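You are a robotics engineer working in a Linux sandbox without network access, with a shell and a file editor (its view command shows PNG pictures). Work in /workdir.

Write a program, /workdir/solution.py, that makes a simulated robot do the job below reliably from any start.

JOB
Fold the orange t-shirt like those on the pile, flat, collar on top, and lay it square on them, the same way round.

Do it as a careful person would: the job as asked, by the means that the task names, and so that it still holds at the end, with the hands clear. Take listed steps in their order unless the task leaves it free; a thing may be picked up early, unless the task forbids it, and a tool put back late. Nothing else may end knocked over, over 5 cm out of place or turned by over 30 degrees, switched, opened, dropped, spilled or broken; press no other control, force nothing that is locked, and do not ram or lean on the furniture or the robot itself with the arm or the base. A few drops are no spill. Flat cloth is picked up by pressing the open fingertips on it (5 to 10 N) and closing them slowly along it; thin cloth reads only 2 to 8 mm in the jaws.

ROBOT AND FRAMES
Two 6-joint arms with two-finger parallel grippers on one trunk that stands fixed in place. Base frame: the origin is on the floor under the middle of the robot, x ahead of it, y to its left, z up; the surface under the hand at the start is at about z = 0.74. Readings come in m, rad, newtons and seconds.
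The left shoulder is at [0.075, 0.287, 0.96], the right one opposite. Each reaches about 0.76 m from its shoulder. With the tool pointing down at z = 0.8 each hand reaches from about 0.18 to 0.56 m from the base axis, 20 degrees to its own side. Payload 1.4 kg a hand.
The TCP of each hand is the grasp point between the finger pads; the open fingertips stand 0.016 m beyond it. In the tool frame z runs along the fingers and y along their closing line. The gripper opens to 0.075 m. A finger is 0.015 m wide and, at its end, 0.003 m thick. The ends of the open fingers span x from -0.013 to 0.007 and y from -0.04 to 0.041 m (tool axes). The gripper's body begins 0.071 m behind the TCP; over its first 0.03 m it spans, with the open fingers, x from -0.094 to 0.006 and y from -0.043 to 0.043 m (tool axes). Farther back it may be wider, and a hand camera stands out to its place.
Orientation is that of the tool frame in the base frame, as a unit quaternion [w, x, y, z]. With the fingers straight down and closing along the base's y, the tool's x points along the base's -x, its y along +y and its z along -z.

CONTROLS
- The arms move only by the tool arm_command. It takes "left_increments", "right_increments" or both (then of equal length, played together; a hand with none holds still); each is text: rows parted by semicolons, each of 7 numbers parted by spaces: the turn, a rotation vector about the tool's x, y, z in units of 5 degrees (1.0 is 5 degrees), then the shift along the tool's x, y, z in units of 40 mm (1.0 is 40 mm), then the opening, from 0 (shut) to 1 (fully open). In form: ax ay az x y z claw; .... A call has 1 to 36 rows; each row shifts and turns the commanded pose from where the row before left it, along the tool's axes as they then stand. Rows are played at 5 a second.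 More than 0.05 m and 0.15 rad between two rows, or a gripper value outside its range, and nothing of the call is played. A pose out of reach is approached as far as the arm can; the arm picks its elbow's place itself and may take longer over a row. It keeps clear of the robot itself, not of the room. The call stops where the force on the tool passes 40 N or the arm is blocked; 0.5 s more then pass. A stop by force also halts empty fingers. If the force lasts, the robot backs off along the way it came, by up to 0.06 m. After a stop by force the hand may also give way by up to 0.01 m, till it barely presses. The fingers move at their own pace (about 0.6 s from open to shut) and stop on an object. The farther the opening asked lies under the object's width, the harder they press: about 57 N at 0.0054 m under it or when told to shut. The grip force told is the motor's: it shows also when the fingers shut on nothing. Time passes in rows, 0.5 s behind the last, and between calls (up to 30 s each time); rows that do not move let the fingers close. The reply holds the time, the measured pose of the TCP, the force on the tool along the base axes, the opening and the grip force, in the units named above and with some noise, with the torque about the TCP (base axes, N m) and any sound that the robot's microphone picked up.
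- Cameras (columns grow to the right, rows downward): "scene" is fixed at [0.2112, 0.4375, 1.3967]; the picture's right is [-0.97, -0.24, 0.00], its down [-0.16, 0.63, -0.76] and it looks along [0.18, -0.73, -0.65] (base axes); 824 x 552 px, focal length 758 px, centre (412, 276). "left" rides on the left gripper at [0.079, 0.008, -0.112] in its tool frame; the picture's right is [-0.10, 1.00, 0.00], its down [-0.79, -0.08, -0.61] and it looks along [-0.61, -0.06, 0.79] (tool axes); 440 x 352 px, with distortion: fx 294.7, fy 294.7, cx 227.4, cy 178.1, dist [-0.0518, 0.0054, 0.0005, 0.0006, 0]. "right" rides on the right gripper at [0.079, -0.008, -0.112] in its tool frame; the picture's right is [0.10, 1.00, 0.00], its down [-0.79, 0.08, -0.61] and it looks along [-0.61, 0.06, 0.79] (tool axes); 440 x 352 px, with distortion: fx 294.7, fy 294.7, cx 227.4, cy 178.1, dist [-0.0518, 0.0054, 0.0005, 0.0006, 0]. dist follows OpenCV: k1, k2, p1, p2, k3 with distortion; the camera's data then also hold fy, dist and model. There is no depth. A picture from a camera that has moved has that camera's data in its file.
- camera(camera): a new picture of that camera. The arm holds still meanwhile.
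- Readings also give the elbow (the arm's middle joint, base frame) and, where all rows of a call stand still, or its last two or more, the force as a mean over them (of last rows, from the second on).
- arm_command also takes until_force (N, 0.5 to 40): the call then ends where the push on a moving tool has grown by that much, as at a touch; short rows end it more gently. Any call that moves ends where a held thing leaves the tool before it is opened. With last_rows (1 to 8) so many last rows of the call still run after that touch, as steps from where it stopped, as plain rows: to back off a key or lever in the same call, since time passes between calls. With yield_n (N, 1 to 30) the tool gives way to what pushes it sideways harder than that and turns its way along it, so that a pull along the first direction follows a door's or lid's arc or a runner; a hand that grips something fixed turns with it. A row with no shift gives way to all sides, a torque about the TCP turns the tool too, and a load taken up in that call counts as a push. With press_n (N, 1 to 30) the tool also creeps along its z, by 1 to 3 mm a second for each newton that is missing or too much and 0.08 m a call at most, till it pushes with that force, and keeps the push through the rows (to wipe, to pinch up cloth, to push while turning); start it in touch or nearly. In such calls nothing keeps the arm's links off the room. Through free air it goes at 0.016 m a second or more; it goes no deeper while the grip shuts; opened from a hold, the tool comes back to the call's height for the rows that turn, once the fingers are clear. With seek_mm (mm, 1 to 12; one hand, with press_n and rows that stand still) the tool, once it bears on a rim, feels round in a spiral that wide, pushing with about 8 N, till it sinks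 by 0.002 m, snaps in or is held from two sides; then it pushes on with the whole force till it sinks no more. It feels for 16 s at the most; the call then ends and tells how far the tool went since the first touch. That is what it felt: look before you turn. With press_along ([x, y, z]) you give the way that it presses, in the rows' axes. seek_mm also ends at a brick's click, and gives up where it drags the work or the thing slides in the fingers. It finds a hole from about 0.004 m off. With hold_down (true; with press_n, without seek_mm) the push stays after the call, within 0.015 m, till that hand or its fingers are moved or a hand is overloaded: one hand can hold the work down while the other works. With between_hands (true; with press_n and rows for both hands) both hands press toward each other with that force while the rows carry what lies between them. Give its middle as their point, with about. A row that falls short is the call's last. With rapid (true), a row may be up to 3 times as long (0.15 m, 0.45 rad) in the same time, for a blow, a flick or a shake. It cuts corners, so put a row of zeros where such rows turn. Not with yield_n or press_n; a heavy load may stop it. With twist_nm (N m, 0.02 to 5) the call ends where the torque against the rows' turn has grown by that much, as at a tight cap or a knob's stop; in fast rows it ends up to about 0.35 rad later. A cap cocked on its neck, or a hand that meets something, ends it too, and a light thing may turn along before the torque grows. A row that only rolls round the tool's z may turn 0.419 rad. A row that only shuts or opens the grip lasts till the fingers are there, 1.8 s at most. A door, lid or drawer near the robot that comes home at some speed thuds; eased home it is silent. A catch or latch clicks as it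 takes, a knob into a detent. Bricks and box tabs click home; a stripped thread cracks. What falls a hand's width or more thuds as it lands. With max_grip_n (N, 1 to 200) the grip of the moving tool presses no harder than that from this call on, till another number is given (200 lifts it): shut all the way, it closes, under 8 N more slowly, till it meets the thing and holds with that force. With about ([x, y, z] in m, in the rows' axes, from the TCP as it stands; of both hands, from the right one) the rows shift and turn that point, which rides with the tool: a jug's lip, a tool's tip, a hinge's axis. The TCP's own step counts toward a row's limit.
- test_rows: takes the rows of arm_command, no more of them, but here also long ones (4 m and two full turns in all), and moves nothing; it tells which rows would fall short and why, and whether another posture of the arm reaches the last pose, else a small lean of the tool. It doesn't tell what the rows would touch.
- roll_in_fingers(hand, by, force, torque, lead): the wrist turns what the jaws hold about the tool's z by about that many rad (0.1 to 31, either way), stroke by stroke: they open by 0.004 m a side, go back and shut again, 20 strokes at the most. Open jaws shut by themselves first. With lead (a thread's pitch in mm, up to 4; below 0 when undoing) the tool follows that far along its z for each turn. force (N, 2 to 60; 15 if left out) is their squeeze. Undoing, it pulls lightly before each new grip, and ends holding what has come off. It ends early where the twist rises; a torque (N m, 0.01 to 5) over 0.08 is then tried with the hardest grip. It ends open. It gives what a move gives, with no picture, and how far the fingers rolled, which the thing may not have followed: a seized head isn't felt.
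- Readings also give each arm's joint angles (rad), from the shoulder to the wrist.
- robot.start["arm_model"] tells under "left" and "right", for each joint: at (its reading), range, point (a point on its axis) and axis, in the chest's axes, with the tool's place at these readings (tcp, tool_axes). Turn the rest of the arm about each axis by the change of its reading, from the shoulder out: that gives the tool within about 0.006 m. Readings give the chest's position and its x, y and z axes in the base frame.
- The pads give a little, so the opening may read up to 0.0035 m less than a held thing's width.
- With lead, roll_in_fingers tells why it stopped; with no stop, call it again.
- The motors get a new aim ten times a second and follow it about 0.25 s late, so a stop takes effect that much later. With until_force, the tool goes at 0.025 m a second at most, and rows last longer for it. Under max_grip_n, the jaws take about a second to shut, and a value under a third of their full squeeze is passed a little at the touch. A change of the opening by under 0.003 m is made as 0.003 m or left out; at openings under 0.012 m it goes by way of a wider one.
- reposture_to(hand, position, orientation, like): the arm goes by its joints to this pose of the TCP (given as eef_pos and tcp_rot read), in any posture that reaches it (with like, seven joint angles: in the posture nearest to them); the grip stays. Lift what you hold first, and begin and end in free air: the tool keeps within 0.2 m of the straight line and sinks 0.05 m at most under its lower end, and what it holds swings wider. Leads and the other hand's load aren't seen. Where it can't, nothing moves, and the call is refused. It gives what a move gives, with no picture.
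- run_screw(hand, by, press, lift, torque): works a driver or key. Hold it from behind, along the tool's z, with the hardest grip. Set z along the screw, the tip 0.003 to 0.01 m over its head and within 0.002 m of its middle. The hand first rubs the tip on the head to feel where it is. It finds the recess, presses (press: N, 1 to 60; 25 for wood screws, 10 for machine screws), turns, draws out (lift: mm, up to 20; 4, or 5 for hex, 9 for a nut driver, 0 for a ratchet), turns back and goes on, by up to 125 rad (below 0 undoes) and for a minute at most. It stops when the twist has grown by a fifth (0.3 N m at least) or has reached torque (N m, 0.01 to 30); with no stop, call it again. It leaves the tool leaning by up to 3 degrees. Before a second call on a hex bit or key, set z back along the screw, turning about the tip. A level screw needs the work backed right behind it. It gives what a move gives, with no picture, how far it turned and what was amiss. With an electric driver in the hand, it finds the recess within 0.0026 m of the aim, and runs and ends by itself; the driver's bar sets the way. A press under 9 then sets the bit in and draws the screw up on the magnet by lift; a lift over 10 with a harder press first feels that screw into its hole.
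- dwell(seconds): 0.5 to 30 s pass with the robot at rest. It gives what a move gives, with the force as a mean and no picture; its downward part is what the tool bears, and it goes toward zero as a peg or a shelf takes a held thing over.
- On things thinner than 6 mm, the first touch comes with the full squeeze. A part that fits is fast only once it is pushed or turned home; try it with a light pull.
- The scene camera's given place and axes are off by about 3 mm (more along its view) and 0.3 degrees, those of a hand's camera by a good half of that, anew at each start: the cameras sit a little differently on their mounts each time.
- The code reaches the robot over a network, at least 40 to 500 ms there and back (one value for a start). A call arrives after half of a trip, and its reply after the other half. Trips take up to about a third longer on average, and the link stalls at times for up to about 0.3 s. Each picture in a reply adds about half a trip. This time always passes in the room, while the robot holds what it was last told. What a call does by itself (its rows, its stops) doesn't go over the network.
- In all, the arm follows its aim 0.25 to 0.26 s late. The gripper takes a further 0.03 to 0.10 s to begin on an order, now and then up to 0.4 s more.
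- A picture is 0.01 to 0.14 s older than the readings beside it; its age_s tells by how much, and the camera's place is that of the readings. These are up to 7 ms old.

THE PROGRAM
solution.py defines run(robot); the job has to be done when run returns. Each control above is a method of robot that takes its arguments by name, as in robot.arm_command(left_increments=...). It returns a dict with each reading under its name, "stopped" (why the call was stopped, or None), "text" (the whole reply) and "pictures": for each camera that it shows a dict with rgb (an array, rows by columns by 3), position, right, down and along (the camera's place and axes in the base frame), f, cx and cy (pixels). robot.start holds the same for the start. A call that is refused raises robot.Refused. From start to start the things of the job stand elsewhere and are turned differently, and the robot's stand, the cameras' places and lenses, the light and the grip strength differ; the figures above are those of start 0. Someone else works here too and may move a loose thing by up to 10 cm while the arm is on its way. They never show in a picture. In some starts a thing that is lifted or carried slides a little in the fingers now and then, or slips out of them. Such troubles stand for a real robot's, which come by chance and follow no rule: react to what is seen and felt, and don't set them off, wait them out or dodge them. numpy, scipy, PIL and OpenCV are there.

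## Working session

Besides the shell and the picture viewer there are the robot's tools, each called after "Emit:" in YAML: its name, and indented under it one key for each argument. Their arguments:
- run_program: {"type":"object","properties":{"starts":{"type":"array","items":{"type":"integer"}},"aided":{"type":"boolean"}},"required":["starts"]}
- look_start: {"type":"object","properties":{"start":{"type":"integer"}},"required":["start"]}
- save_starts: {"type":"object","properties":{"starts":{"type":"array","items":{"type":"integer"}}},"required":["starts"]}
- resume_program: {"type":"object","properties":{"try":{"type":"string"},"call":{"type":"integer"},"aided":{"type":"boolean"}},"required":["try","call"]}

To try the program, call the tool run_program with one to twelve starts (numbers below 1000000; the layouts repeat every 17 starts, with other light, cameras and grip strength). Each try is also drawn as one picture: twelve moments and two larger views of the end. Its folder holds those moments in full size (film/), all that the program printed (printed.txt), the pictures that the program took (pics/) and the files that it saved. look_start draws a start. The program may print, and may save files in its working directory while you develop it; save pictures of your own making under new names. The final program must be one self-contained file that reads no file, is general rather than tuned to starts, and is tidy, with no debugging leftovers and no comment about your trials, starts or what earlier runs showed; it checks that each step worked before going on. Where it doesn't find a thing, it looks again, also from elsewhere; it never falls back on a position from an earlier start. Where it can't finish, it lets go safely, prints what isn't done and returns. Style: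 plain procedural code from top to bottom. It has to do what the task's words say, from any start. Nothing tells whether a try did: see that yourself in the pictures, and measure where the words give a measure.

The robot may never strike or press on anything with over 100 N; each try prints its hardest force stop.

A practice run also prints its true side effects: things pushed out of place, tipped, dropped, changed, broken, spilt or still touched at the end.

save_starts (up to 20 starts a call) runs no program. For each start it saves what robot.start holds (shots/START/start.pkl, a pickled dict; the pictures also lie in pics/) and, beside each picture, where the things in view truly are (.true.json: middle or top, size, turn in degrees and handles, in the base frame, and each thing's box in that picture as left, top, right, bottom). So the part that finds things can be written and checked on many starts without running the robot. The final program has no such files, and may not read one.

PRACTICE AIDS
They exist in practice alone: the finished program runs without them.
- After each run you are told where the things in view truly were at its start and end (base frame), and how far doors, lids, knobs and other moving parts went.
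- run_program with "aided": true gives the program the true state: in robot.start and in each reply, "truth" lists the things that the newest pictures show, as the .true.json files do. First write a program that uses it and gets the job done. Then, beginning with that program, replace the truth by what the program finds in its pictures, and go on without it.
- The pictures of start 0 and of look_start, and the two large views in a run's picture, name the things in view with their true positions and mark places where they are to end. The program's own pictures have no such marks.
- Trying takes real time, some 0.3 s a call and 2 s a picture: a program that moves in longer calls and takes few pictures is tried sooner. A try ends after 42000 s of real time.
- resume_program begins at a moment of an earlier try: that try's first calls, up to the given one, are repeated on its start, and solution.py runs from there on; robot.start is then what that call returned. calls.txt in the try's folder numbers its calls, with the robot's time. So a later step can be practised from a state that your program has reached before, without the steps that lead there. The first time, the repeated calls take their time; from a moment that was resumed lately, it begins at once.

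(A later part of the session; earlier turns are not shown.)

```bash
cd /workdir/dev && cat src/d_job.py
```

```text
# ---------------------------------------------------------------- finding the shirt and the pile

WORK_VIEWS = np.array([(0.45, -0.03), (0.39, -0.1), (0.48, 0.05)])
PILE_VIEWS = np.array([(0.43, 0.4), (0.33, 0.48), (0.52, 0.32), (0.45, 0.1)])


def find_shirt():
    """Find the flat shirt from high and low with both hands' cameras, and set the arms' readings right by it."""
    scene = make_view("scene", state["robot"].start["pictures"]["scene"])
    for target in WORK_VIEWS:
        views = []
        for hand in HANDS:
            park([OTHER[hand]])
            views.append(look_at(hand, target))
            travel({hand: (np.array([0.27, 0.07 * SIDE[hand], 0.96]), tool(0), OPEN)})
            views.append(take_view(hand))
        park()
        frame, _ = search(votes_for(views, orange, CLOTH), SHIRT, np.arange(-180, 180, 4))
        frame, offsets, misses = calibrate(views + [scene], frame)
        note("survey", frame, [round(share_on([miss]), 2) for miss in misses])  #D
        if min(share_on([miss]) for miss in misses[:-1]) > 0.5:
            state["offsets"] = offsets
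            return {"form": "flat", "frame": frame, "outline": SHIRT}
        scene = take_view("scene")
    raise Trouble("the orange t-shirt is not found lying flat")


def find_again(frame):
    """Tell how far the shirt, last seen at frame, has been folded, and where it lies."""
    for target in WORK_VIEWS:
        views = look_with_both(target)
        votes = votes_for(views, orange, CLOTH)
        found = {form: search_form(votes, form, np.degrees(frame[2]) + np.arange(-24, 25, 3)) for form in FORMS}
        note("forms", np.array([area for _, area in found.values()]))  #D
        form = max(found, key=lambda name: found[name][1])
        shirt = fit_form(views, form, np.r_[found[form][0][:3], frame[3]])
        if shirt["match"] > 0.45:
            shirt["frame"][2] += np.pi * (form == "folded")
            return shirt
    raise Trouble("the shirt is out of shape")


def print_share(view, colour, frame, height):
    """How much of the place where a folded shirt has its print, toward the fold, is not of the shirt's colour."""
    spots = placed(np.mgrid[-0.07:-0.035:0.005, -0.015:0.016:0.005].reshape(2, -1).T, frame)
    where, shown = pixels_of(view, np.c_[spots, np.full(len(spots), height)])
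    return np.mean(shown & ~colour(view["rgb"])[where])


def find_folded(colour, targets, near, raised_at):
    """Look down on one target after the other for a folded shirt, and once more if it lies not so near to the target.

    raised_at(place) tells how far above the table it would lie there. Returns None if it is not found.
    """
    for target in targets:
        for again in (False, True):
            view = look_at("left", target)
            frame, area = search_form(votes_for([view], colour, TABLE + 0.03), "folded", np.arange(-90, 90, 4))
            if area < 0.005 or again or np.linalg.norm(frame[:2] - target) < near:
                break
            target = frame[:2]
        if area > 0.02:
            raised = raised_at(frame[:2])
            fits = [fit_form([view], "folded", frame + [0, 0, k * np.pi / 2, 0], colour, raised) for k in range(4)]
            shares = [print_share(view, colour, fit["frame"], TABLE + 0.02 + raised) for fit in fits]
            found = fits[np.argmax(shares)]
            found["frame"][2] = wrapped(found["frame"][2])
            note("folded", found["frame"], round(found["match"], 2), np.array(shares))  #D
            if found["match"] > 0.35 and max(shares) > 0.25:
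                return found | {"seen at": target, "raised": raised}
    return None


def find_pile():
    targets = [state["pile"]["seen at"], *PILE_VIEWS] if "pile" in state else PILE_VIEWS
    pile = find_folded(blue, targets, 0.025, lambda place: PILE_TOP - TABLE - 0.02)
    if pile is None:
        raise Trouble("the pile is not found")
    state["pile"] = pile
    return pile


def find_folded_shirt(target):
    def raised_at(place):
        return (PILE_TOP - TABLE) * (np.linalg.norm(place - state["pile"]["frame"][:2]) < 0.12)

    shirt = find_folded(orange, [target, WORK_VIEWS[2], state["pile"]["seen at"]], 0.1, raised_at)
    if shirt is None:
        raise Trouble("the shirt is not found neatly folded")
    return shirt


def check_place(view, thing, colour, height, least):
    """Make sure that a folded shirt still fills its place in the view, and nothing else of its colour shows."""
    votes = votes_for([view], colour, height)
    inside = (np.abs(within(GRID, thing["frame"])) < thing["outline"][2]).all(-1) & (votes != 0)
    note("place", (np.sum(inside & (votes > 0)) + 10) / (np.sum(inside | (votes > 0)) + 10))  #D
    if np.sum(inside & (votes > 0)) + 10 < least * (np.sum(inside | (votes > 0)) + 10):
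        raise Trouble("a shirt is no longer where it was seen")


# ---------------------------------------------------------------- folding

def fold_side(shirt, side, goal, half_width):
    """Take a side by hem corner and cuff, draw the shirt to the goal frame, and lay that side over."""
    far, near = HANDS[::side]
    frame, yaw = shirt["frame"], np.degrees(goal[2])
    held = {near: (0.014, 0.158), far: (0.376, 0.256)}
    grasps = {}
    for hand, (along, across) in held.items():
        wish = placed([along, side * across], frame), np.degrees(frame[2]) - 90 * side
        grasps |= plan_pinches({hand: wish}, 0.045, 4.5 if hand == near else 0.5)

    def arc(hand, share, at=goal, taut=0.0):
        along, across = held[hand]
        radius, angle = across - half_width - 0.0025 + TAPER[side] * (0.45 - along), np.pi * share
        inward = radius * (1 - np.cos(angle) - taut)
        landing = 0.012 if hand == near else 0.014 + 0.006 * (side < 0)
        height = TABLE + 0.008 + (landing - 0.008) * share + (0.9 if hand == near else 0.8) * radius * np.sin(angle)
        axes = grasps[hand]["axes"] if hand == far else tool(yaw, 22, yaw + 90 * side)
        return np.r_[placed([along + TAPER[side] * inward, side * (across - inward)], at), height], axes, 0.0

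    fixed = (20, 20, 20)
    waiting = np.r_[placed([0.33, 0], frame)[0], 0.4 * side, 0.86], tool(0, 25), 0.045
    past_stand = np.maximum(goal_over(grasps[near], 0.04)[0], [0.215, -1, 0]), tool(yaw, -28), 0.045
    ready = poses_for({near: (past_stand[0] + 0.04 * UP, *past_stand[1:])}) | poses_for({far: waiting})
    travel(ready)
    move(plan({near: [past_stand] * 2}))
    settle(near, shirt)
    move({near: hover(grasps[near])})
    pinch({near: grasps[near]}, 0.006)
    aside = poses_for({near: arc(near, 0.08, frame), far: goal_over(grasps[far], 0.026)}, {far: fixed})[near]
    above = poses_for({far: goal_over(grasps[far], 0.07)})[far]
    move({near: [pinch_pose(grasps[near], TABLE + 0.01, 0.0), aside], far: [ready[far]] * 2 + [above] + hover(grasps[far])})
    check_hold([near])
    settle(far, shirt)
    pinch({far: grasps[far]}, back=0.005)
    if np.any(goal != frame):
        move(plan({hand: [arc(hand, 0.1, frame)] + [arc(hand, 0.2, frame + f * (goal - frame), 0.08 * f)
                                                    for f in np.linspace(0, 1, 6)] for hand in held}), 0.03)
        check_hold(HANDS)
        show()  #D
        shares = np.linspace(0.3, 1, 7)
    else:
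        shares = np.linspace(0, 1, 9)[1:]
    move(plan({hand: [arc(hand, share) for share in shares] for hand in held}), 0.035)
    for hand in held:
        make_up_lag(hand)
    move(plan({hand: brush_off(*arc(hand, 1)[:2], heading(yaw - 90 * side)) for hand in held}))


def work_frame(frame):
    """Where the flat shirt is drawn to, as far as a pull on its left side can: straight ahead and near."""
    if frame[1] + 0.3 * frame[2] > -0.02:
        return frame
    nearest = placed(SHIRT[[0, -1]], frame)[:, 0].min()
    sideways = -frame[1]
    along = np.clip(max(0.225, nearest - 0.012) - frame[0], -0.6 * max(sideways, 0), 0.2 * max(sideways, 0))
    return np.array([frame[0] + along, 0, 0, frame[3]])


def fold_in_half(shirt):
    """Take the shoulders and roll the upper half low over the lower one, so that the sleeves stay inside.

    The upper half is laid a little to the left, as drawing the shirt on to the pile will shift it back.
    """
    frame, yaw = shirt["frame"], np.degrees(shirt["frame"][2])
    held = {hand: shirt["outline"][corner] - [0.018, 0.032 * SIDE[hand]] for hand, corner in zip(HANDS, (2, -3))}
    grasps = plan_pinches({hand: (placed(held[hand], frame), yaw + 180 + 45 * SIDE[hand]) for hand in HANDS}, 0.055, 0, (2, 8, 0.5))
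    start, end, aside = held["left"][0], 0.05, shirt["outline"][-1, 1] - shirt["outline"][-3, 1] + 0.008
    way = [(start - 0.002, 0.02, 0), (start - 0.015, 0.05, 0.05), (start - 0.05, 0.075, 0.2), (start - 0.1, 0.085, 0.4),
           (start - 0.155, 0.085, 0.6), (start - 0.21, 0.085, 0.8), (start - 0.26, 0.085, 0.9),
           (end + 0.1, 0.075, 1), (end + 0.05, 0.06, 1), (end + 0.015, 0.04, 1), (end, 0.02, 1)]

    def goal(hand, along, height, turned):
        across = held[hand][1] + 0.004 * SIDE[hand] * min(1, 3 * turned) + aside * turned
        axes = tool(yaw - SIDE[hand] * (45 + 90 * turned), 40 - 25 * turned)
        return np.r_[placed([along, across], frame), TABLE + height], axes, 0.0

    travel(poses_for({hand: goal_over(grasps[hand], 0.07) for hand in HANDS}))
    move({hand: hover(grasps[hand], 0.032) for hand in HANDS})
    for hand in HANDS:
        settle(hand, shirt, 0.012)
    pinch(grasps, 0.009, 0.014)
    move({hand: [pinch_pose(grasps[hand], TABLE, 0.0)] for hand in HANDS})
    paths = plan({hand: [goal(hand, *point) for point in way]
                  + brush_off(*goal(hand, *way[-1])[:2], heading(yaw + 180 - 60 * SIDE[hand])) for hand in HANDS})
    move({hand: path[:len(way)] for hand, path in paths.items()}, 0.035)
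    for hand in HANDS:
        make_up_lag(hand)
    move({hand: path[len(way):] for hand, path in paths.items()})


# ---------------------------------------------------------------- moving the folded shirt

HEM_RANGE = 0.168, 0.225


def slide(way, surface, lengthwise):
    """Press the left hand's open fingertips on the shirt, and lead them through (x, y, turn in rad) points.

    As far as the wrist allows, the fingertips stand side by side across the shirt, clear of its collar.
    """
    way = np.array(way)
    rolls = way[:, 2] - np.radians([bearing(point[:2] - shoulder("left")[:2]) for point in way])
    easiest, slack = -(rolls.max() + rolls.min()) / 2, max(0.0, 1.7 - np.ptp(rolls) / 2)
    yaws = np.degrees(way[:, 2] + easiest + np.clip(wrapped(2 * (lengthwise - easiest)) / 2, -slack, slack))

    def goal(k, height):
        return np.r_[way[k, :2], surface + height], tool(yaws[k]), OPEN

    upright = {"left": (8, 4, 1)}
    travel(poses_for({"left": goal(0, 0.11)}))
    move(plan({"left": [goal(0, 0.06)] * 2}, upright))
    make_up_lag("left")
    move(plan({"left": [goal(0, height) for height in (0.04, 0.02, 0.008, 0.002)]}, upright))
    move(plan({"left": [goal(k, 0.002) for k in range(1, len(way))]}, upright), 0.025)
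    move(plan({"left": [goal(-1, height) for height in (0.05, 0.11)]}, upright))


def slide_strip(frame):
    """Slide the shirt lengthwise by its leading part, till both its hem and its shoulders are within reach."""
    far = np.clip(frame[0], HEM_RANGE[0] + 0.02, HEM_RANGE[1] - 0.011) - frame[0]
    start = placed([0.3 if far > 0 else 0.14, 0], frame)
    shift = (far + 0.008 * np.sign(far)) * heading(np.degrees(frame[2]))[:2]
    slide([np.r_[start + share * shift, 0] for share in (0, 0.5, 1)], TABLE - 0.002, frame[2])


def slide_folded(frame, goal, firmer):
    """Slide and turn the folded shirt on the table; a large turn is made where the table has room for it.

    The lower half lags in a turn, so the hand turns too far and comes back with the upper half.
    """
    angle = wrapped(goal[2] - frame[2])
    beyond = angle + np.clip(angle, -0.16, 0.16)
    points = [np.r_[frame[:2], 0], np.r_[goal[:2], beyond], np.r_[goal[:2], angle + 0.2 * (beyond - angle)]]
    if abs(angle) > np.pi / 4:
        points.insert(1, np.array([0.42, 0.02, beyond]))
    way = [points[0]]
        count = int(max(np.linalg.norm(b[:2] - a[:2]) / 0.025, abs(b[2] - a[2]) / 0.14)) + 1
        way += list(np.linspace(a, b, count + 1)[1:])
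    slide(way, TABLE - 0.003 - firmer, frame[2])


def slide_of(pile):
    """How far to the left of its known place the left hand's camera sees the pile's top shirt, by its left edge."""
    view, beyond = take_view("left"), np.arange(-0.03, 0.06, 0.0005)
    spots = np.stack(np.meshgrid(np.arange(0, 0.051, 0.01), pile["outline"][1, 1] - 0.005 + beyond, indexing="ij"), -1)
    where, shown = pixels_of(view, np.dstack([placed(spots, pile["frame"]), np.full(spots.shape[:2], PILE_TOP)]))
    votes = np.where(blue(view["rgb"]), 1, orange(view["rgb"]) - 1)[where] * shown
    return max(0.0, np.median(beyond[votes.cumsum(1).argmax(1)]))


def draw_on_pile(shirt, pile):
    """Pinch the edge that faces the pile, draw the shirt steeply up on to the pile and lay it down about its far edge.

    Hanging free, the shirt would fall open. The pinch lies toward the collar, or the hem's corner would get tucked
    under; so the shirt trails the hand a little aslant. If the pile's top shirt slides along, this one follows it part way.
    """
    frame, place, half = shirt["frame"], pile["frame"], shirt["outline"][1, 1]
    yaw, repeats = np.degrees(place[2]), min(state["repeats"], 2)
    held = np.array([0.02, half - 0.052 - 0.005 * repeats])
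    grasp = plan_pinches({"left": (placed(held, frame), np.degrees(frame[2]) - 90)}, OPEN, 2.5)["left"]
    start, radius = within(grasp["spot"], place), half + held[1] + 0.01
    line = held[0] - 0.016 - 0.22 * within(placed([0, -0.1], frame), place)[0]

    def goal(across, height, lean=0):
        along = np.interp(across, [start[1] + 0.015, start[1] + 0.08, 0, 0.07], [start[0], line, line, held[0] - 0.006])
        return np.r_[placed([along, across], place), TABLE + height], tool(yaw, lean, yaw + 90), 0.0

    way = [(start[1] - 0.01, 0.045), (start[1] - 0.01, 0.08), (start[1] + 0.005, 0.115, 6),
           (-0.17, radius - 0.03, 12), (-0.095, radius - 0.014, 15),
           (-0.072, radius - 0.008, 15), (-0.041, radius + 0.018, 15), (-0.031, radius + 0.021, 15), (-0.02, radius + 0.017, 15)]
    path = plan({"left": [goal(*point) for point in way]}, {"left": (4, 1, 1)})["left"]
    travel(poses_for({"left": goal_over(grasp, 0.11)}))
    move({"left": hover(grasp, 0.05)})
    view = take_view("left")
    tell("start", None)  #D
    check_place(view, shirt, orange, TABLE + 0.012, 0.68)
    check_place(view, pile, blue, PILE_TOP - 0.008, 0.45)
    pinch({"left": grasp}, 0.065 * np.sum((grasp["spot"] - shoulder("left")[:2]) ** 2) - 0.004)
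    move({"left": [pinch_pose(grasp, TABLE + 0.015, 0.0)] + path[:2] + path[1:2]}, 0.02)
    note("gap", gap_of("left"))  #D
    if gap_of("left") < 0.0057 - 0.001 * repeats:
        move({"left": [path[0], pinch_pose(grasp, TABLE + 0.015, 0.0)] + [pinch_pose(grasp, TABLE + 0.015, 0.05)] * 2}, 0.02)
        raise Trouble("the left hand has not got all layers of the shirt")
    move({"left": path[2:5]}, 0.012)
    move({"left": path[5:]}, 0.007)
    check_hold(["left"])
    pivot = 0.6 * slide_of(pile) - half
    note("off", "slide", round((pivot + half) / 0.6, 3)); tell("high", None)  #D
    lay = [goal(pivot + drawn + radius * np.cos(np.radians(slope)), 0.045 + radius * np.sin(np.radians(slope)), lean)
           for slope, drawn, lean in ((54, -0.006, 14), (48, -0.004, 11), (40, -0.001, 6), (30, 0.004, 0),
                                      (18, 0.008, 0), (8, 0.009, 0), (2, 0.009, 0))]
    tip, axes, _ = lay[-1]
    away = [(tip + 0.024 * heading(yaw + 90) + high * UP, axes, 0.052) for high in (0, 0.005, 0.03, 0.08)]
    path = plan({"left": lay + away}, {"left": (4, 1, 1)})["left"]
    move({"left": path[:len(lay)]}, 0.006)
    move({"left": path[len(lay):]}, 0.03)


def pat_flat(shirt):
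    """Press down the puffed fold, and the hump that the pinch has left, with the open fingertips."""
    frame, (length, width) = shirt["frame"], shirt["outline"][2]
    spots = [(0.025 - length, across, OPEN) for across in (-0.04, 0, 0.04)]
    spots += [(along, width - 0.045, 0.03) for along in (-0.015, 0.02, 0.055)]

    def goal(along, across, gap, height):
        return np.r_[placed([along, across], frame), PILE_TOP + height], tool(np.degrees(frame[2])), gap

    travel(poses_for({"left": goal(*spots[0], 0.12)}))
    for spot in spots:
        move(plan({"left": [goal(*spot, height) for height in (0.07, 0.03, 0.01, 0, 0, 0.03, 0.07)]}, {"left": (8, 4, 1)}))
        if spot in (spots[2], spots[4]): tell("top")  #D


# ---------------------------------------------------------------- the job

def offset_from(frame, goal):
    """How far a frame lies off a goal: along it, across it, and in degrees."""
    return np.r_[within(frame, goal), np.degrees(wrapped(frame[2] - goal[2]))]


def attempt(step, *arguments):
    """Do a step; if it fails, let go, so that the next look tells what is left to do."""
    try:
        step(*arguments)
        state["repeats"] = 0
    except Trouble as trouble:
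        print(f"Trying again: {trouble}.")
        state["repeats"] += 1
        let_go()


def fold(shirt, half_width):
    """Fold in the left side, the right side and the upper half; a look after each step tells which is next."""
    for _ in range(10):
        state["shirt"] = shirt  #D
        frame = shirt["frame"]
        if shirt["form"] == "flat":
            attempt(fold_side, shirt, 1, work_frame(frame), half_width)
        elif shirt["form"] == "half":
            attempt(fold_side, shirt, -1, frame, half_width)
        elif not HEM_RANGE[0] < frame[0] < HEM_RANGE[1]:
            attempt(slide_strip, frame)
        else:
            attempt(fold_in_half, shirt)
        shirt = find_again(frame)
        show()  #D
        if shirt["form"] == "folded":
            return shirt
    raise Trouble("the folds keep failing")


def beside(pile, table):
    """The frame next to the pile from which the shirt is drawn on to it; table holds the x of its two edges."""
    frame = np.r_[placed([0, -0.28], pile["frame"]), pile["frame"][2:]]
    corners = placed(pile["outline"], frame)[:, 0]
    shift = max(0.0, table[0] - 0.025 - corners.min()) + min(0.0, table[1] - corners.max())
    return np.r_[placed([shift / np.cos(frame[2]), 0], frame), frame[2:]]


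def lay_on_pile(shirt, table):
    """Slide the folded shirt beside the pile, the same way round, and draw it on to the pile."""
    slides = 0
    for _ in range(10):
        state["shirt"] = shirt  #D
        pile = find_pile()
        goal = beside(pile, table)
        off = np.abs(offset_from(shirt["frame"], goal))
        note("stage", offset_from(shirt["frame"], goal))  #D
        if (off > np.array([0.02, 0.018, 5]) + min(slides, 2) * np.array([0.01, 0.004, 7])).any():
            attempt(slide_folded, shirt["frame"], goal, 0.002 * min(slides, 2))
            shirt, slides = find_folded_shirt(goal[:2]), slides + 1
        else:
            attempt(draw_on_pile, shirt, pile)
            shirt = find_folded_shirt(goal[:2] if state["repeats"] else pile["seen at"])
        if shirt["raised"]:
            tell("top", None)  #D
            return shirt
    raise Trouble("the shirt does not get on to the pile")


def check_square(shirt, pile):
    """Compare the shirt's edges, size and way round with those of the shirt under it."""
    along, across, degrees = offset_from(shirt["frame"], pile["frame"])
    note("off", "pile", offset_from(shirt["frame"], pile["frame"]), shirt["outline"][2] * 2); tell("end", None)  #D
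    larger = shirt["outline"][2] - pile["outline"][2]
    worst = np.max([np.abs([along, across]) + np.abs(larger), 2 * np.abs(larger)])
    if worst > 0.025 or abs(degrees) > 12:
        raise Trouble(f"it is off by up to {100 * worst:.1f} cm and {abs(degrees):.0f} degrees")


def run(robot):
    begin(robot)
    undone = "the t-shirt is neither folded nor on the pile"
    try:
        shirt = find_shirt()
        reach = placed(SHIRT, shirt["frame"])[:, 0]
        table = reach.min() - 0.035, reach.max() + 0.07
        half_width = np.clip(find_pile()["outline"][1, 1] + 0.002, 0.1, 0.11)
        park()
        state.update(half_width=half_width, table=table)  #D
        shirt = fold(shirt, half_width)
        undone = "the folded t-shirt does not lie square on the pile"
        pat_flat(lay_on_pile(shirt, table))
        check_square(find_folded_shirt(state["pile"]["seen at"]), state["pile"])
        print("The t-shirt lies folded on the pile.")
    except (Trouble, robot.Refused) as trouble:
        print(f"Not done: {undone} ({trouble}).")
        with suppress(Trouble, robot.Refused):
            let_go()
```

```bash
cd /workdir/dev && cat src/b_see.py
```

```text
# ---------------------------------------------------------------- seeing

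# Half the outline of a t-shirt that lies flat: along it from the hem, and across from its middle.
HALF_SHIRT = [(0, 0.1825), (0.296, 0.1825), (0.279, 0.22), (0.378, 0.281), (0.387, 0.275), (0.455, 0.153),
              (0.487, 0.07), (0.499, 0.057), (0.487, 0.03), (0.484, 0)]
SHIRT = np.array([(a, -b) for a, b in HALF_SHIRT] + HALF_SHIRT[-2::-1])[::-1]
CLOTH = TABLE + 0.003
# The left side is folded in deeper toward the hem, by this slope, as that flap unrolls a little on the way to the pile.
TAPER = {1: 0.05, -1: 0.0}
GRID = np.stack(np.meshgrid(np.arange(0, 1.001, 0.01), np.arange(-0.8, 0.801, 0.01), indexing="ij"), -1)


def orthonormal(matrix):
    u, _, v = np.linalg.svd(matrix)
    return u @ v


def project(view, points, pose):
    local = (points - pose[0]) @ pose[1]
    depth = np.maximum(local[..., 2], 1e-3)
    x, y = local[..., 0] / depth, local[..., 1] / depth
    k1, k2, p1, p2, k3 = view["dist"]
    r = np.minimum(x * x + y * y, 2.5)
    radial = 1 + k1 * r + k2 * r ** 2 + k3 * r ** 3
    x, y = x * radial + 2 * p1 * x * y + p2 * (r + 2 * x * x), y * radial + p1 * (r + 2 * y * y) + 2 * p2 * x * y
    return np.stack([x, y], -1) * view["lens"].diagonal()[:2] + view["lens"][:2, 2]


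def rays(view, pixels):
    flat = cv2.undistortPoints(pixels.astype(float).reshape(-1, 1, 2), view["lens"], view["dist"]).reshape(-1, 2)
    return np.c_[flat, np.ones(len(flat))]


def on_plane(directions, pose, height):
    """Where rays of a camera meet a level plane, and how far off that is."""
    directions = directions @ pose[1].T
    distance = (height - pose[0][2]) / np.minimum(directions[:, 2], -0.05)
    return (pose[0] + distance[:, None] * directions)[:, :2], distance


def make_view(name, picture):
    """A picture with its lens, its camera's place as read, and the pixels that the own gripper or the stand hides."""
    axes = orthonormal(np.array([picture["right"], picture["down"], picture["along"]]).T)
    view = {"name": name, "rgb": picture["rgb"], "pose": (np.array(picture["position"]), axes),
            "lens": np.array([[picture["f"], 0, picture["cx"]], [0, picture.get("fy", picture["f"]), picture["cy"]],
                              [0, 0, 1.0]]),
            "dist": np.array(picture.get("dist", np.zeros(5)), float)}
    hidden = np.zeros(view["rgb"].shape[:2], np.uint8)
    if name in HANDS:
        position, axes = view["hand"] = read_pose(name)
        half = gap_of(name) / 2
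        parts = [[[0.008, s * (half - 0.001), 0.018], [0.008, s * (half + 0.004), 0.018],
                  [-0.013, s * (half - 0.001), 0.018], [0.008, s * (half + 0.029), -0.066],
                  [0.008, s * (half - 0.001), -0.07], [-0.06, s * (half - 0.001), -0.06]] for s in (-1, 1)]
        parts.append([[x, y, z] for x in (0.008, -0.094) for y in (-0.062, 0.062) for z in (-0.064, -0.09)])
        for part in parts:
            corners = project(view, position + np.array(part) @ axes.T, view["pose"])
            cv2.fillConvexPoly(hidden, cv2.convexHull(corners.astype(np.int32)), 1)
        hidden = cv2.dilate(hidden, np.ones((13, 13), np.uint8))
    hidden[:3], hidden[-3:], hidden[:, :3], hidden[:, -3:] = 1, 1, 1, 1
    pixels = np.indices(hidden.shape)[::-1, ::4, ::4]
    stand = on_plane(rays(view, pixels.reshape(2, -1).T), camera_pose(view), STAND_TOP)[0][:, 0] < STAND_FRONT + 0.004
    stand = cv2.resize(stand.reshape(pixels.shape[1:]).astype(np.uint8), hidden.shape[::-1])
    view["hidden"] = (hidden | stand) > 0
    return view


def take_view(name):
    return make_view(name, state["robot"].camera(camera=name)["pictures"][name])


def camera_pose(view, offsets=None, error=np.zeros(6)):
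    """The camera's true place and axes; error turns and shifts it further, about the TCP for a hand."""
    position, axes = view["pose"]
    pivot, rotation, shift = position, turn(error[:3]), error[3:]
    if "hand" in view:
        pivot = view["hand"][0]
        place, tool_axes = shifted(view["name"], *view["hand"], (offsets or state["offsets"])[view["name"]])
        rotation, shift = rotation @ tool_axes @ view["hand"][1].T, shift + place - pivot
    return pivot + shift + rotation @ (position - pivot), rotation @ axes


def balanced(rgb):
    """Red, green and blue of a picture, scaled so that its grey parts are neutral."""
    smooth = cv2.GaussianBlur(rgb, (0, 0), 0.9) + 4.0
    sample = smooth[::4, ::4].reshape(-1, 3)
    sample = np.vstack([sample / sample[:, 1:2], np.ones(3)])
    grey = sample[(np.abs(np.log(sample[:, 0])) < 0.24) & (np.abs(np.log(sample[:, 0] / sample[:, 2])) < 0.45)]
    return np.moveaxis(smooth / np.median(grey, 0), -1, 0)


def orange(rgb):
    red, green, blue_ = balanced(rgb)
    return (red > 1.24 * green) & (red > 1.36 * blue_)


def blue(rgb):
    red, _, blue_ = balanced(rgb)
    return (blue_ > 1.32 * red) & (blue_ > 35)


def pixels_of(view, points):
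    """The rows and columns at which a view has these points, and whether it shows them."""
    pose = camera_pose(view)
    pixels = np.clip(project(view, points, pose), 0, np.array(view["hidden"].shape[::-1]) - 1).astype(int)
    where = pixels[..., 1], pixels[..., 0]
    return where, ~view["hidden"][where] & (unit(points - pose[0]) @ pose[1][:, 2] > 0.6)


def votes_for(views, colour, height):
    """For each centimetre of the table: 1 where the views show the colour, -1 where they do not, 0 where none sees."""
    points = np.concatenate([GRID, np.full((*GRID.shape[:2], 1), height)], -1)
    found, seen = np.zeros(GRID.shape[:2]), np.zeros(GRID.shape[:2])
    for view in views:
        where, shown = pixels_of(view, points)
        found, seen = found + (shown & colour(view["rgb"])[where]), seen + shown
    return (2 * found - seen) / np.maximum(seen, 1)


def search(votes, outline, yaws):
    """The frame, with one of these yaws, at which the outline gathers most votes, and their area in square metres."""
    best = []
    for yaw in np.radians(yaws):
        stamp = np.zeros((121, 121))
        corners = placed(outline, np.array([60, 60, yaw, 100]))
        cv2.fillPoly(stamp, [np.round(corners[:, ::-1]).astype(np.int32)], 1)
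        score = cv2.filter2D(votes, -1, stamp, borderType=cv2.BORDER_CONSTANT)
        at = np.unravel_index(score.argmax(), score.shape)
        best.append((score[at] * 1e-4, *GRID[at], yaw))
    area, *frame = max(best)
    return np.r_[frame, 1], area


def edges_of(view, mask, every=4):
    """Rays to points on the mask's outline that nothing hides, and rays to a step farther along it."""
    mask = cv2.morphologyEx(mask.astype(np.uint8), cv2.MORPH_OPEN, np.ones((3, 3), np.uint8))
    lines = [c[:, 0] for c in cv2.findContours(mask, cv2.RETR_EXTERNAL, cv2.CHAIN_APPROX_NONE)[0]
             if cv2.contourArea(c) > 150]
    if not lines:
        return np.zeros((0, 3)), np.zeros((0, 3))
    pixels = np.vstack(lines)
    along = unit(np.vstack([np.roll(line, -4, 0) - np.roll(line, 4, 0) for line in lines]))
    chosen = np.flatnonzero(~view["hidden"][pixels[:, 1], pixels[:, 0]])[::every]
    if not len(chosen):
        return np.zeros((0, 3)), np.zeros((0, 3))
    return rays(view, pixels[chosen] + 0.5), rays(view, pixels[chosen] + 0.5 + along[chosen])


def nearest_sides(points, along, outline):
    """For edge points, the nearest side of the outline that runs their way, and the distance to it."""
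    sides = np.roll(outline, -1, 0) - outline
    offsets = points[:, None] - outline
    share = np.clip((offsets * sides).sum(-1) / (sides * sides).sum(-1), 0, 1)
    distance = np.linalg.norm(offsets - share[..., None] * sides, axis=-1) + 0.2 * (along @ unit(sides).T > -0.75)
    return distance.argmin(1), distance.min(1)


def fit_edges(edge_sets, model, spread, height=CLOTH, reach=0.04):
    """Fit parameters, with these prior spreads about zero, so that the edges lie on an outline.

    model(x) gives the cameras' poses and the outline. Returns x and each edge point's distance from the outline.
    """
    x = np.zeros(len(spread))
    for tolerance in np.r_[np.geomspace(reach, 0.002, 8), 0.002, 0.002]:
        poses, outline = model(x)
        matches = []
        for (first, second), pose in zip(edge_sets, poses):
            points, distance = on_plane(first, pose, height)
            side, miss = nearest_sides(points, unit(on_plane(second, pose, height)[0] - points), outline)
            matches.append((side, miss, 1 / (1 + (miss / tolerance) ** 2) / (0.003 + 0.012 * distance)))

        def residuals(values):
            poses, outline = model(values)
            normals = unit(np.roll(outline, -1, 0) - outline) @ np.array([[0, -1], [1, 0]])
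            parts = [((on_plane(edges[0], pose, height)[0] - outline[side]) * normals[side]).sum(1) * weight
                     for edges, pose, (side, _, weight) in zip(edge_sets, poses, matches)]
            return np.concatenate(parts + [values / spread])

        now = residuals(x)
        slopes = np.stack([(residuals(x + 1e-5 * e) - now) / 1e-5 for e in np.eye(len(x))], 1)
        x = x - np.linalg.lstsq(slopes, now, rcond=None)[0]
    return x, [miss for _, miss, _ in matches]


def look_pose(hand, target, others=()):
    """A pose from which the hand's camera looks down on target from as high and as straight as it can.

    It keeps clear of the other hand at the poses given.
    """
    mount = orthonormal(np.array([[-0.1 * SIDE[hand], 1, 0], [-0.79, -0.08 * SIDE[hand], -0.61],
                                  [-0.61, -0.06 * SIDE[hand], 0.79]]).T)
    yaw, height, back, aside = (a.ravel() for a in np.meshgrid(
        np.radians(np.arange(-150, 151, 15)), np.arange(1.25, 0.99, -0.03), np.arange(-0.1, 0.51 if others else 0.21, 0.05),
        np.arange(-0.18, 0.19, 0.06)))
    ahead = np.c_[np.cos(yaw), np.sin(yaw), 0 * yaw]
    camera = np.r_[target[:2], 0] + height[:, None] * UP - back[:, None] * ahead + aside[:, None] * np.cross(UP, ahead)
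    along = unit(np.r_[target[:2], TABLE] + 0.16 * (height - TABLE)[:, None] * ahead - camera)
    down = unit(ahead - along * (ahead * along).sum(1, keepdims=True))
    axes = np.stack([np.cross(down, along), down, along], -1) @ mount.T
    places = camera - axes @ np.array([0.079, 0.008 * SIDE[hand], -0.112])
    angles = joints(hand, places, axes)[0]
    faults, (centres, radii) = strains(hand, places, axes, OPEN)
    good = (faults < -0.004).all(1) & (np.abs(angles[:, 3:]) < [1.42, 1.4, 1.93]).all(1)
    good &= (places[:, 0] > 0.2) & (places[:, 2] > 0.88)
    for pose in others:
        good[good] = overlaps((centres[good], radii), balls_of(OTHER[hand], *pose)).max(-1) < -0.02
    if not good.any():
        raise Trouble(f"the {hand} hand cannot look at {np.round(target, 2)}")
    best = np.where(good, height - 2 * (back ** 2 + aside ** 2) - 0.011 * np.abs(yaw), -9).argmax()
    return places[best], axes[best], OPEN


def look_at(hand, target):
    travel({hand: look_pose(hand, target)})
    return take_view(hand)


def look_with_both(target):
    """A picture from high above with each hand's camera."""
    views = []
    for hand in HANDS:
        park([OTHER[hand]])
        views.append(look_at(hand, target))
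    park()
    return views


def share_on(misses, tolerance=0.006):
    return float(np.mean(np.r_[np.concatenate(misses), 1] < tolerance))


def calibrate(views, frame):
    """Refine the flat shirt's frame, and learn from it how far the joints stand off their readings."""
    edge_sets = [edges_of(view, orange(view["rgb"]), 5) for view in views]
    spread = [0.05, 0.05, 0.2, 0.01] + 2 * [0.01, 0.007, 0.012, 0.04, 0.04, 0.05]
    for view in views:
        spread += [0.006] * 3 + [0.002 if "hand" in view else 0.003] * 3

    def offsets_of(x):
        return {"left": SAG + x[4:10], "right": SAG + x[10:16]}

    def model(x):
        poses = [camera_pose(view, offsets_of(x), error) for view, error in zip(views, x[16:].reshape(-1, 6))]
        return poses, placed(SHIRT, frame + x[:4])

    x, misses = fit_edges(edge_sets, model, np.array(spread))
    return frame + x[:4], offsets_of(x), misses


def flat_outline(shape):
    return SHIRT


def strip_outline(shape):
    """The shirt with its sides folded in: shape holds changes of its half widths and of its ends."""
    sides = [[(along, s * (0.107 + width - TAPER[s] * (0.45 - along))) for along, width in zip((end, 0.24, 0.474 + shape[8]), widths)]
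             for s, widths, end in ((1, shape[:3], shape[6]), (-1, shape[3:6], shape[7]))]
    neck = [(along + shape[8], across) for along, across in HALF_SHIRT[6:]]
    return np.array(sides[0] + neck + [(a, -b) for a, b in neck[-2::-1]] + sides[1][::-1])


def half_outline(shape):
    """The shirt with its left side folded in."""
    return np.vstack([strip_outline(shape)[:3], SHIRT[6:]])


def folded_outline(shape):
    """A folded shirt about its middle, the collar ahead: shape holds changes of length, width and taper."""
    length, width, taper = 0.117 + shape[0] / 2, 0.104 + shape[1] / 2, shape[2] / 2
    half = [(-length, width - taper), (0, width), (length, width)]
    return np.array(half + [(a, -b) for a, b in half[::-1]])


# For each form of the shirt: its outline, the spreads of its shape values and the height of its edges.
FORMS = {"flat": (flat_outline, [], CLOTH),
         "half": (half_outline, [0.015] * 6 + [0.005, 0.005, 0.004], TABLE + 0.005),
         "strip": (strip_outline, [0.015] * 6 + [0.01] * 3, TABLE + 0.006),
         "folded": (folded_outline, [0.02, 0.02, 0.01], TABLE + 0.012)}


def fit_form(views, form, frame, colour=orange, raised=0.0):
    """Refine a form's frame and shape from the colour's edges in the views."""
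    outline_of, spread, height = FORMS[form]
    edge_sets = [edges_of(view, colour(view["rgb"]), 4) for view in views]
    first = 3 + len(spread)
    spread = [0.03, 0.03, 0.15] + spread + ([0.005] * 3 + [0.002] * 3) * len(views)

    def model(x):
        poses = [camera_pose(view, error=error) for view, error in zip(views, x[first:].reshape(-1, 6))]
        return poses, placed(outline_of(x[3:first]), frame + np.r_[x[:3], 0])

    x, misses = fit_edges(edge_sets, model, np.array(spread), height + raised, 0.03)
    found = {"form": form, "frame": frame + np.r_[x[:3], 0], "outline": outline_of(x[3:first]), "match": share_on(misses)}
    (note if colour is orange else log)("fit", form, found["frame"][:2], round(np.degrees(found["frame"][2]), 1), x[3:first].round(3), round(found["match"], 2))  #D
    return found


def search_form(votes, form, yaws):
    outline_of, spread, _ = FORMS[form]
    return search(votes, outline_of(np.zeros(len(spread))), yaws)
```

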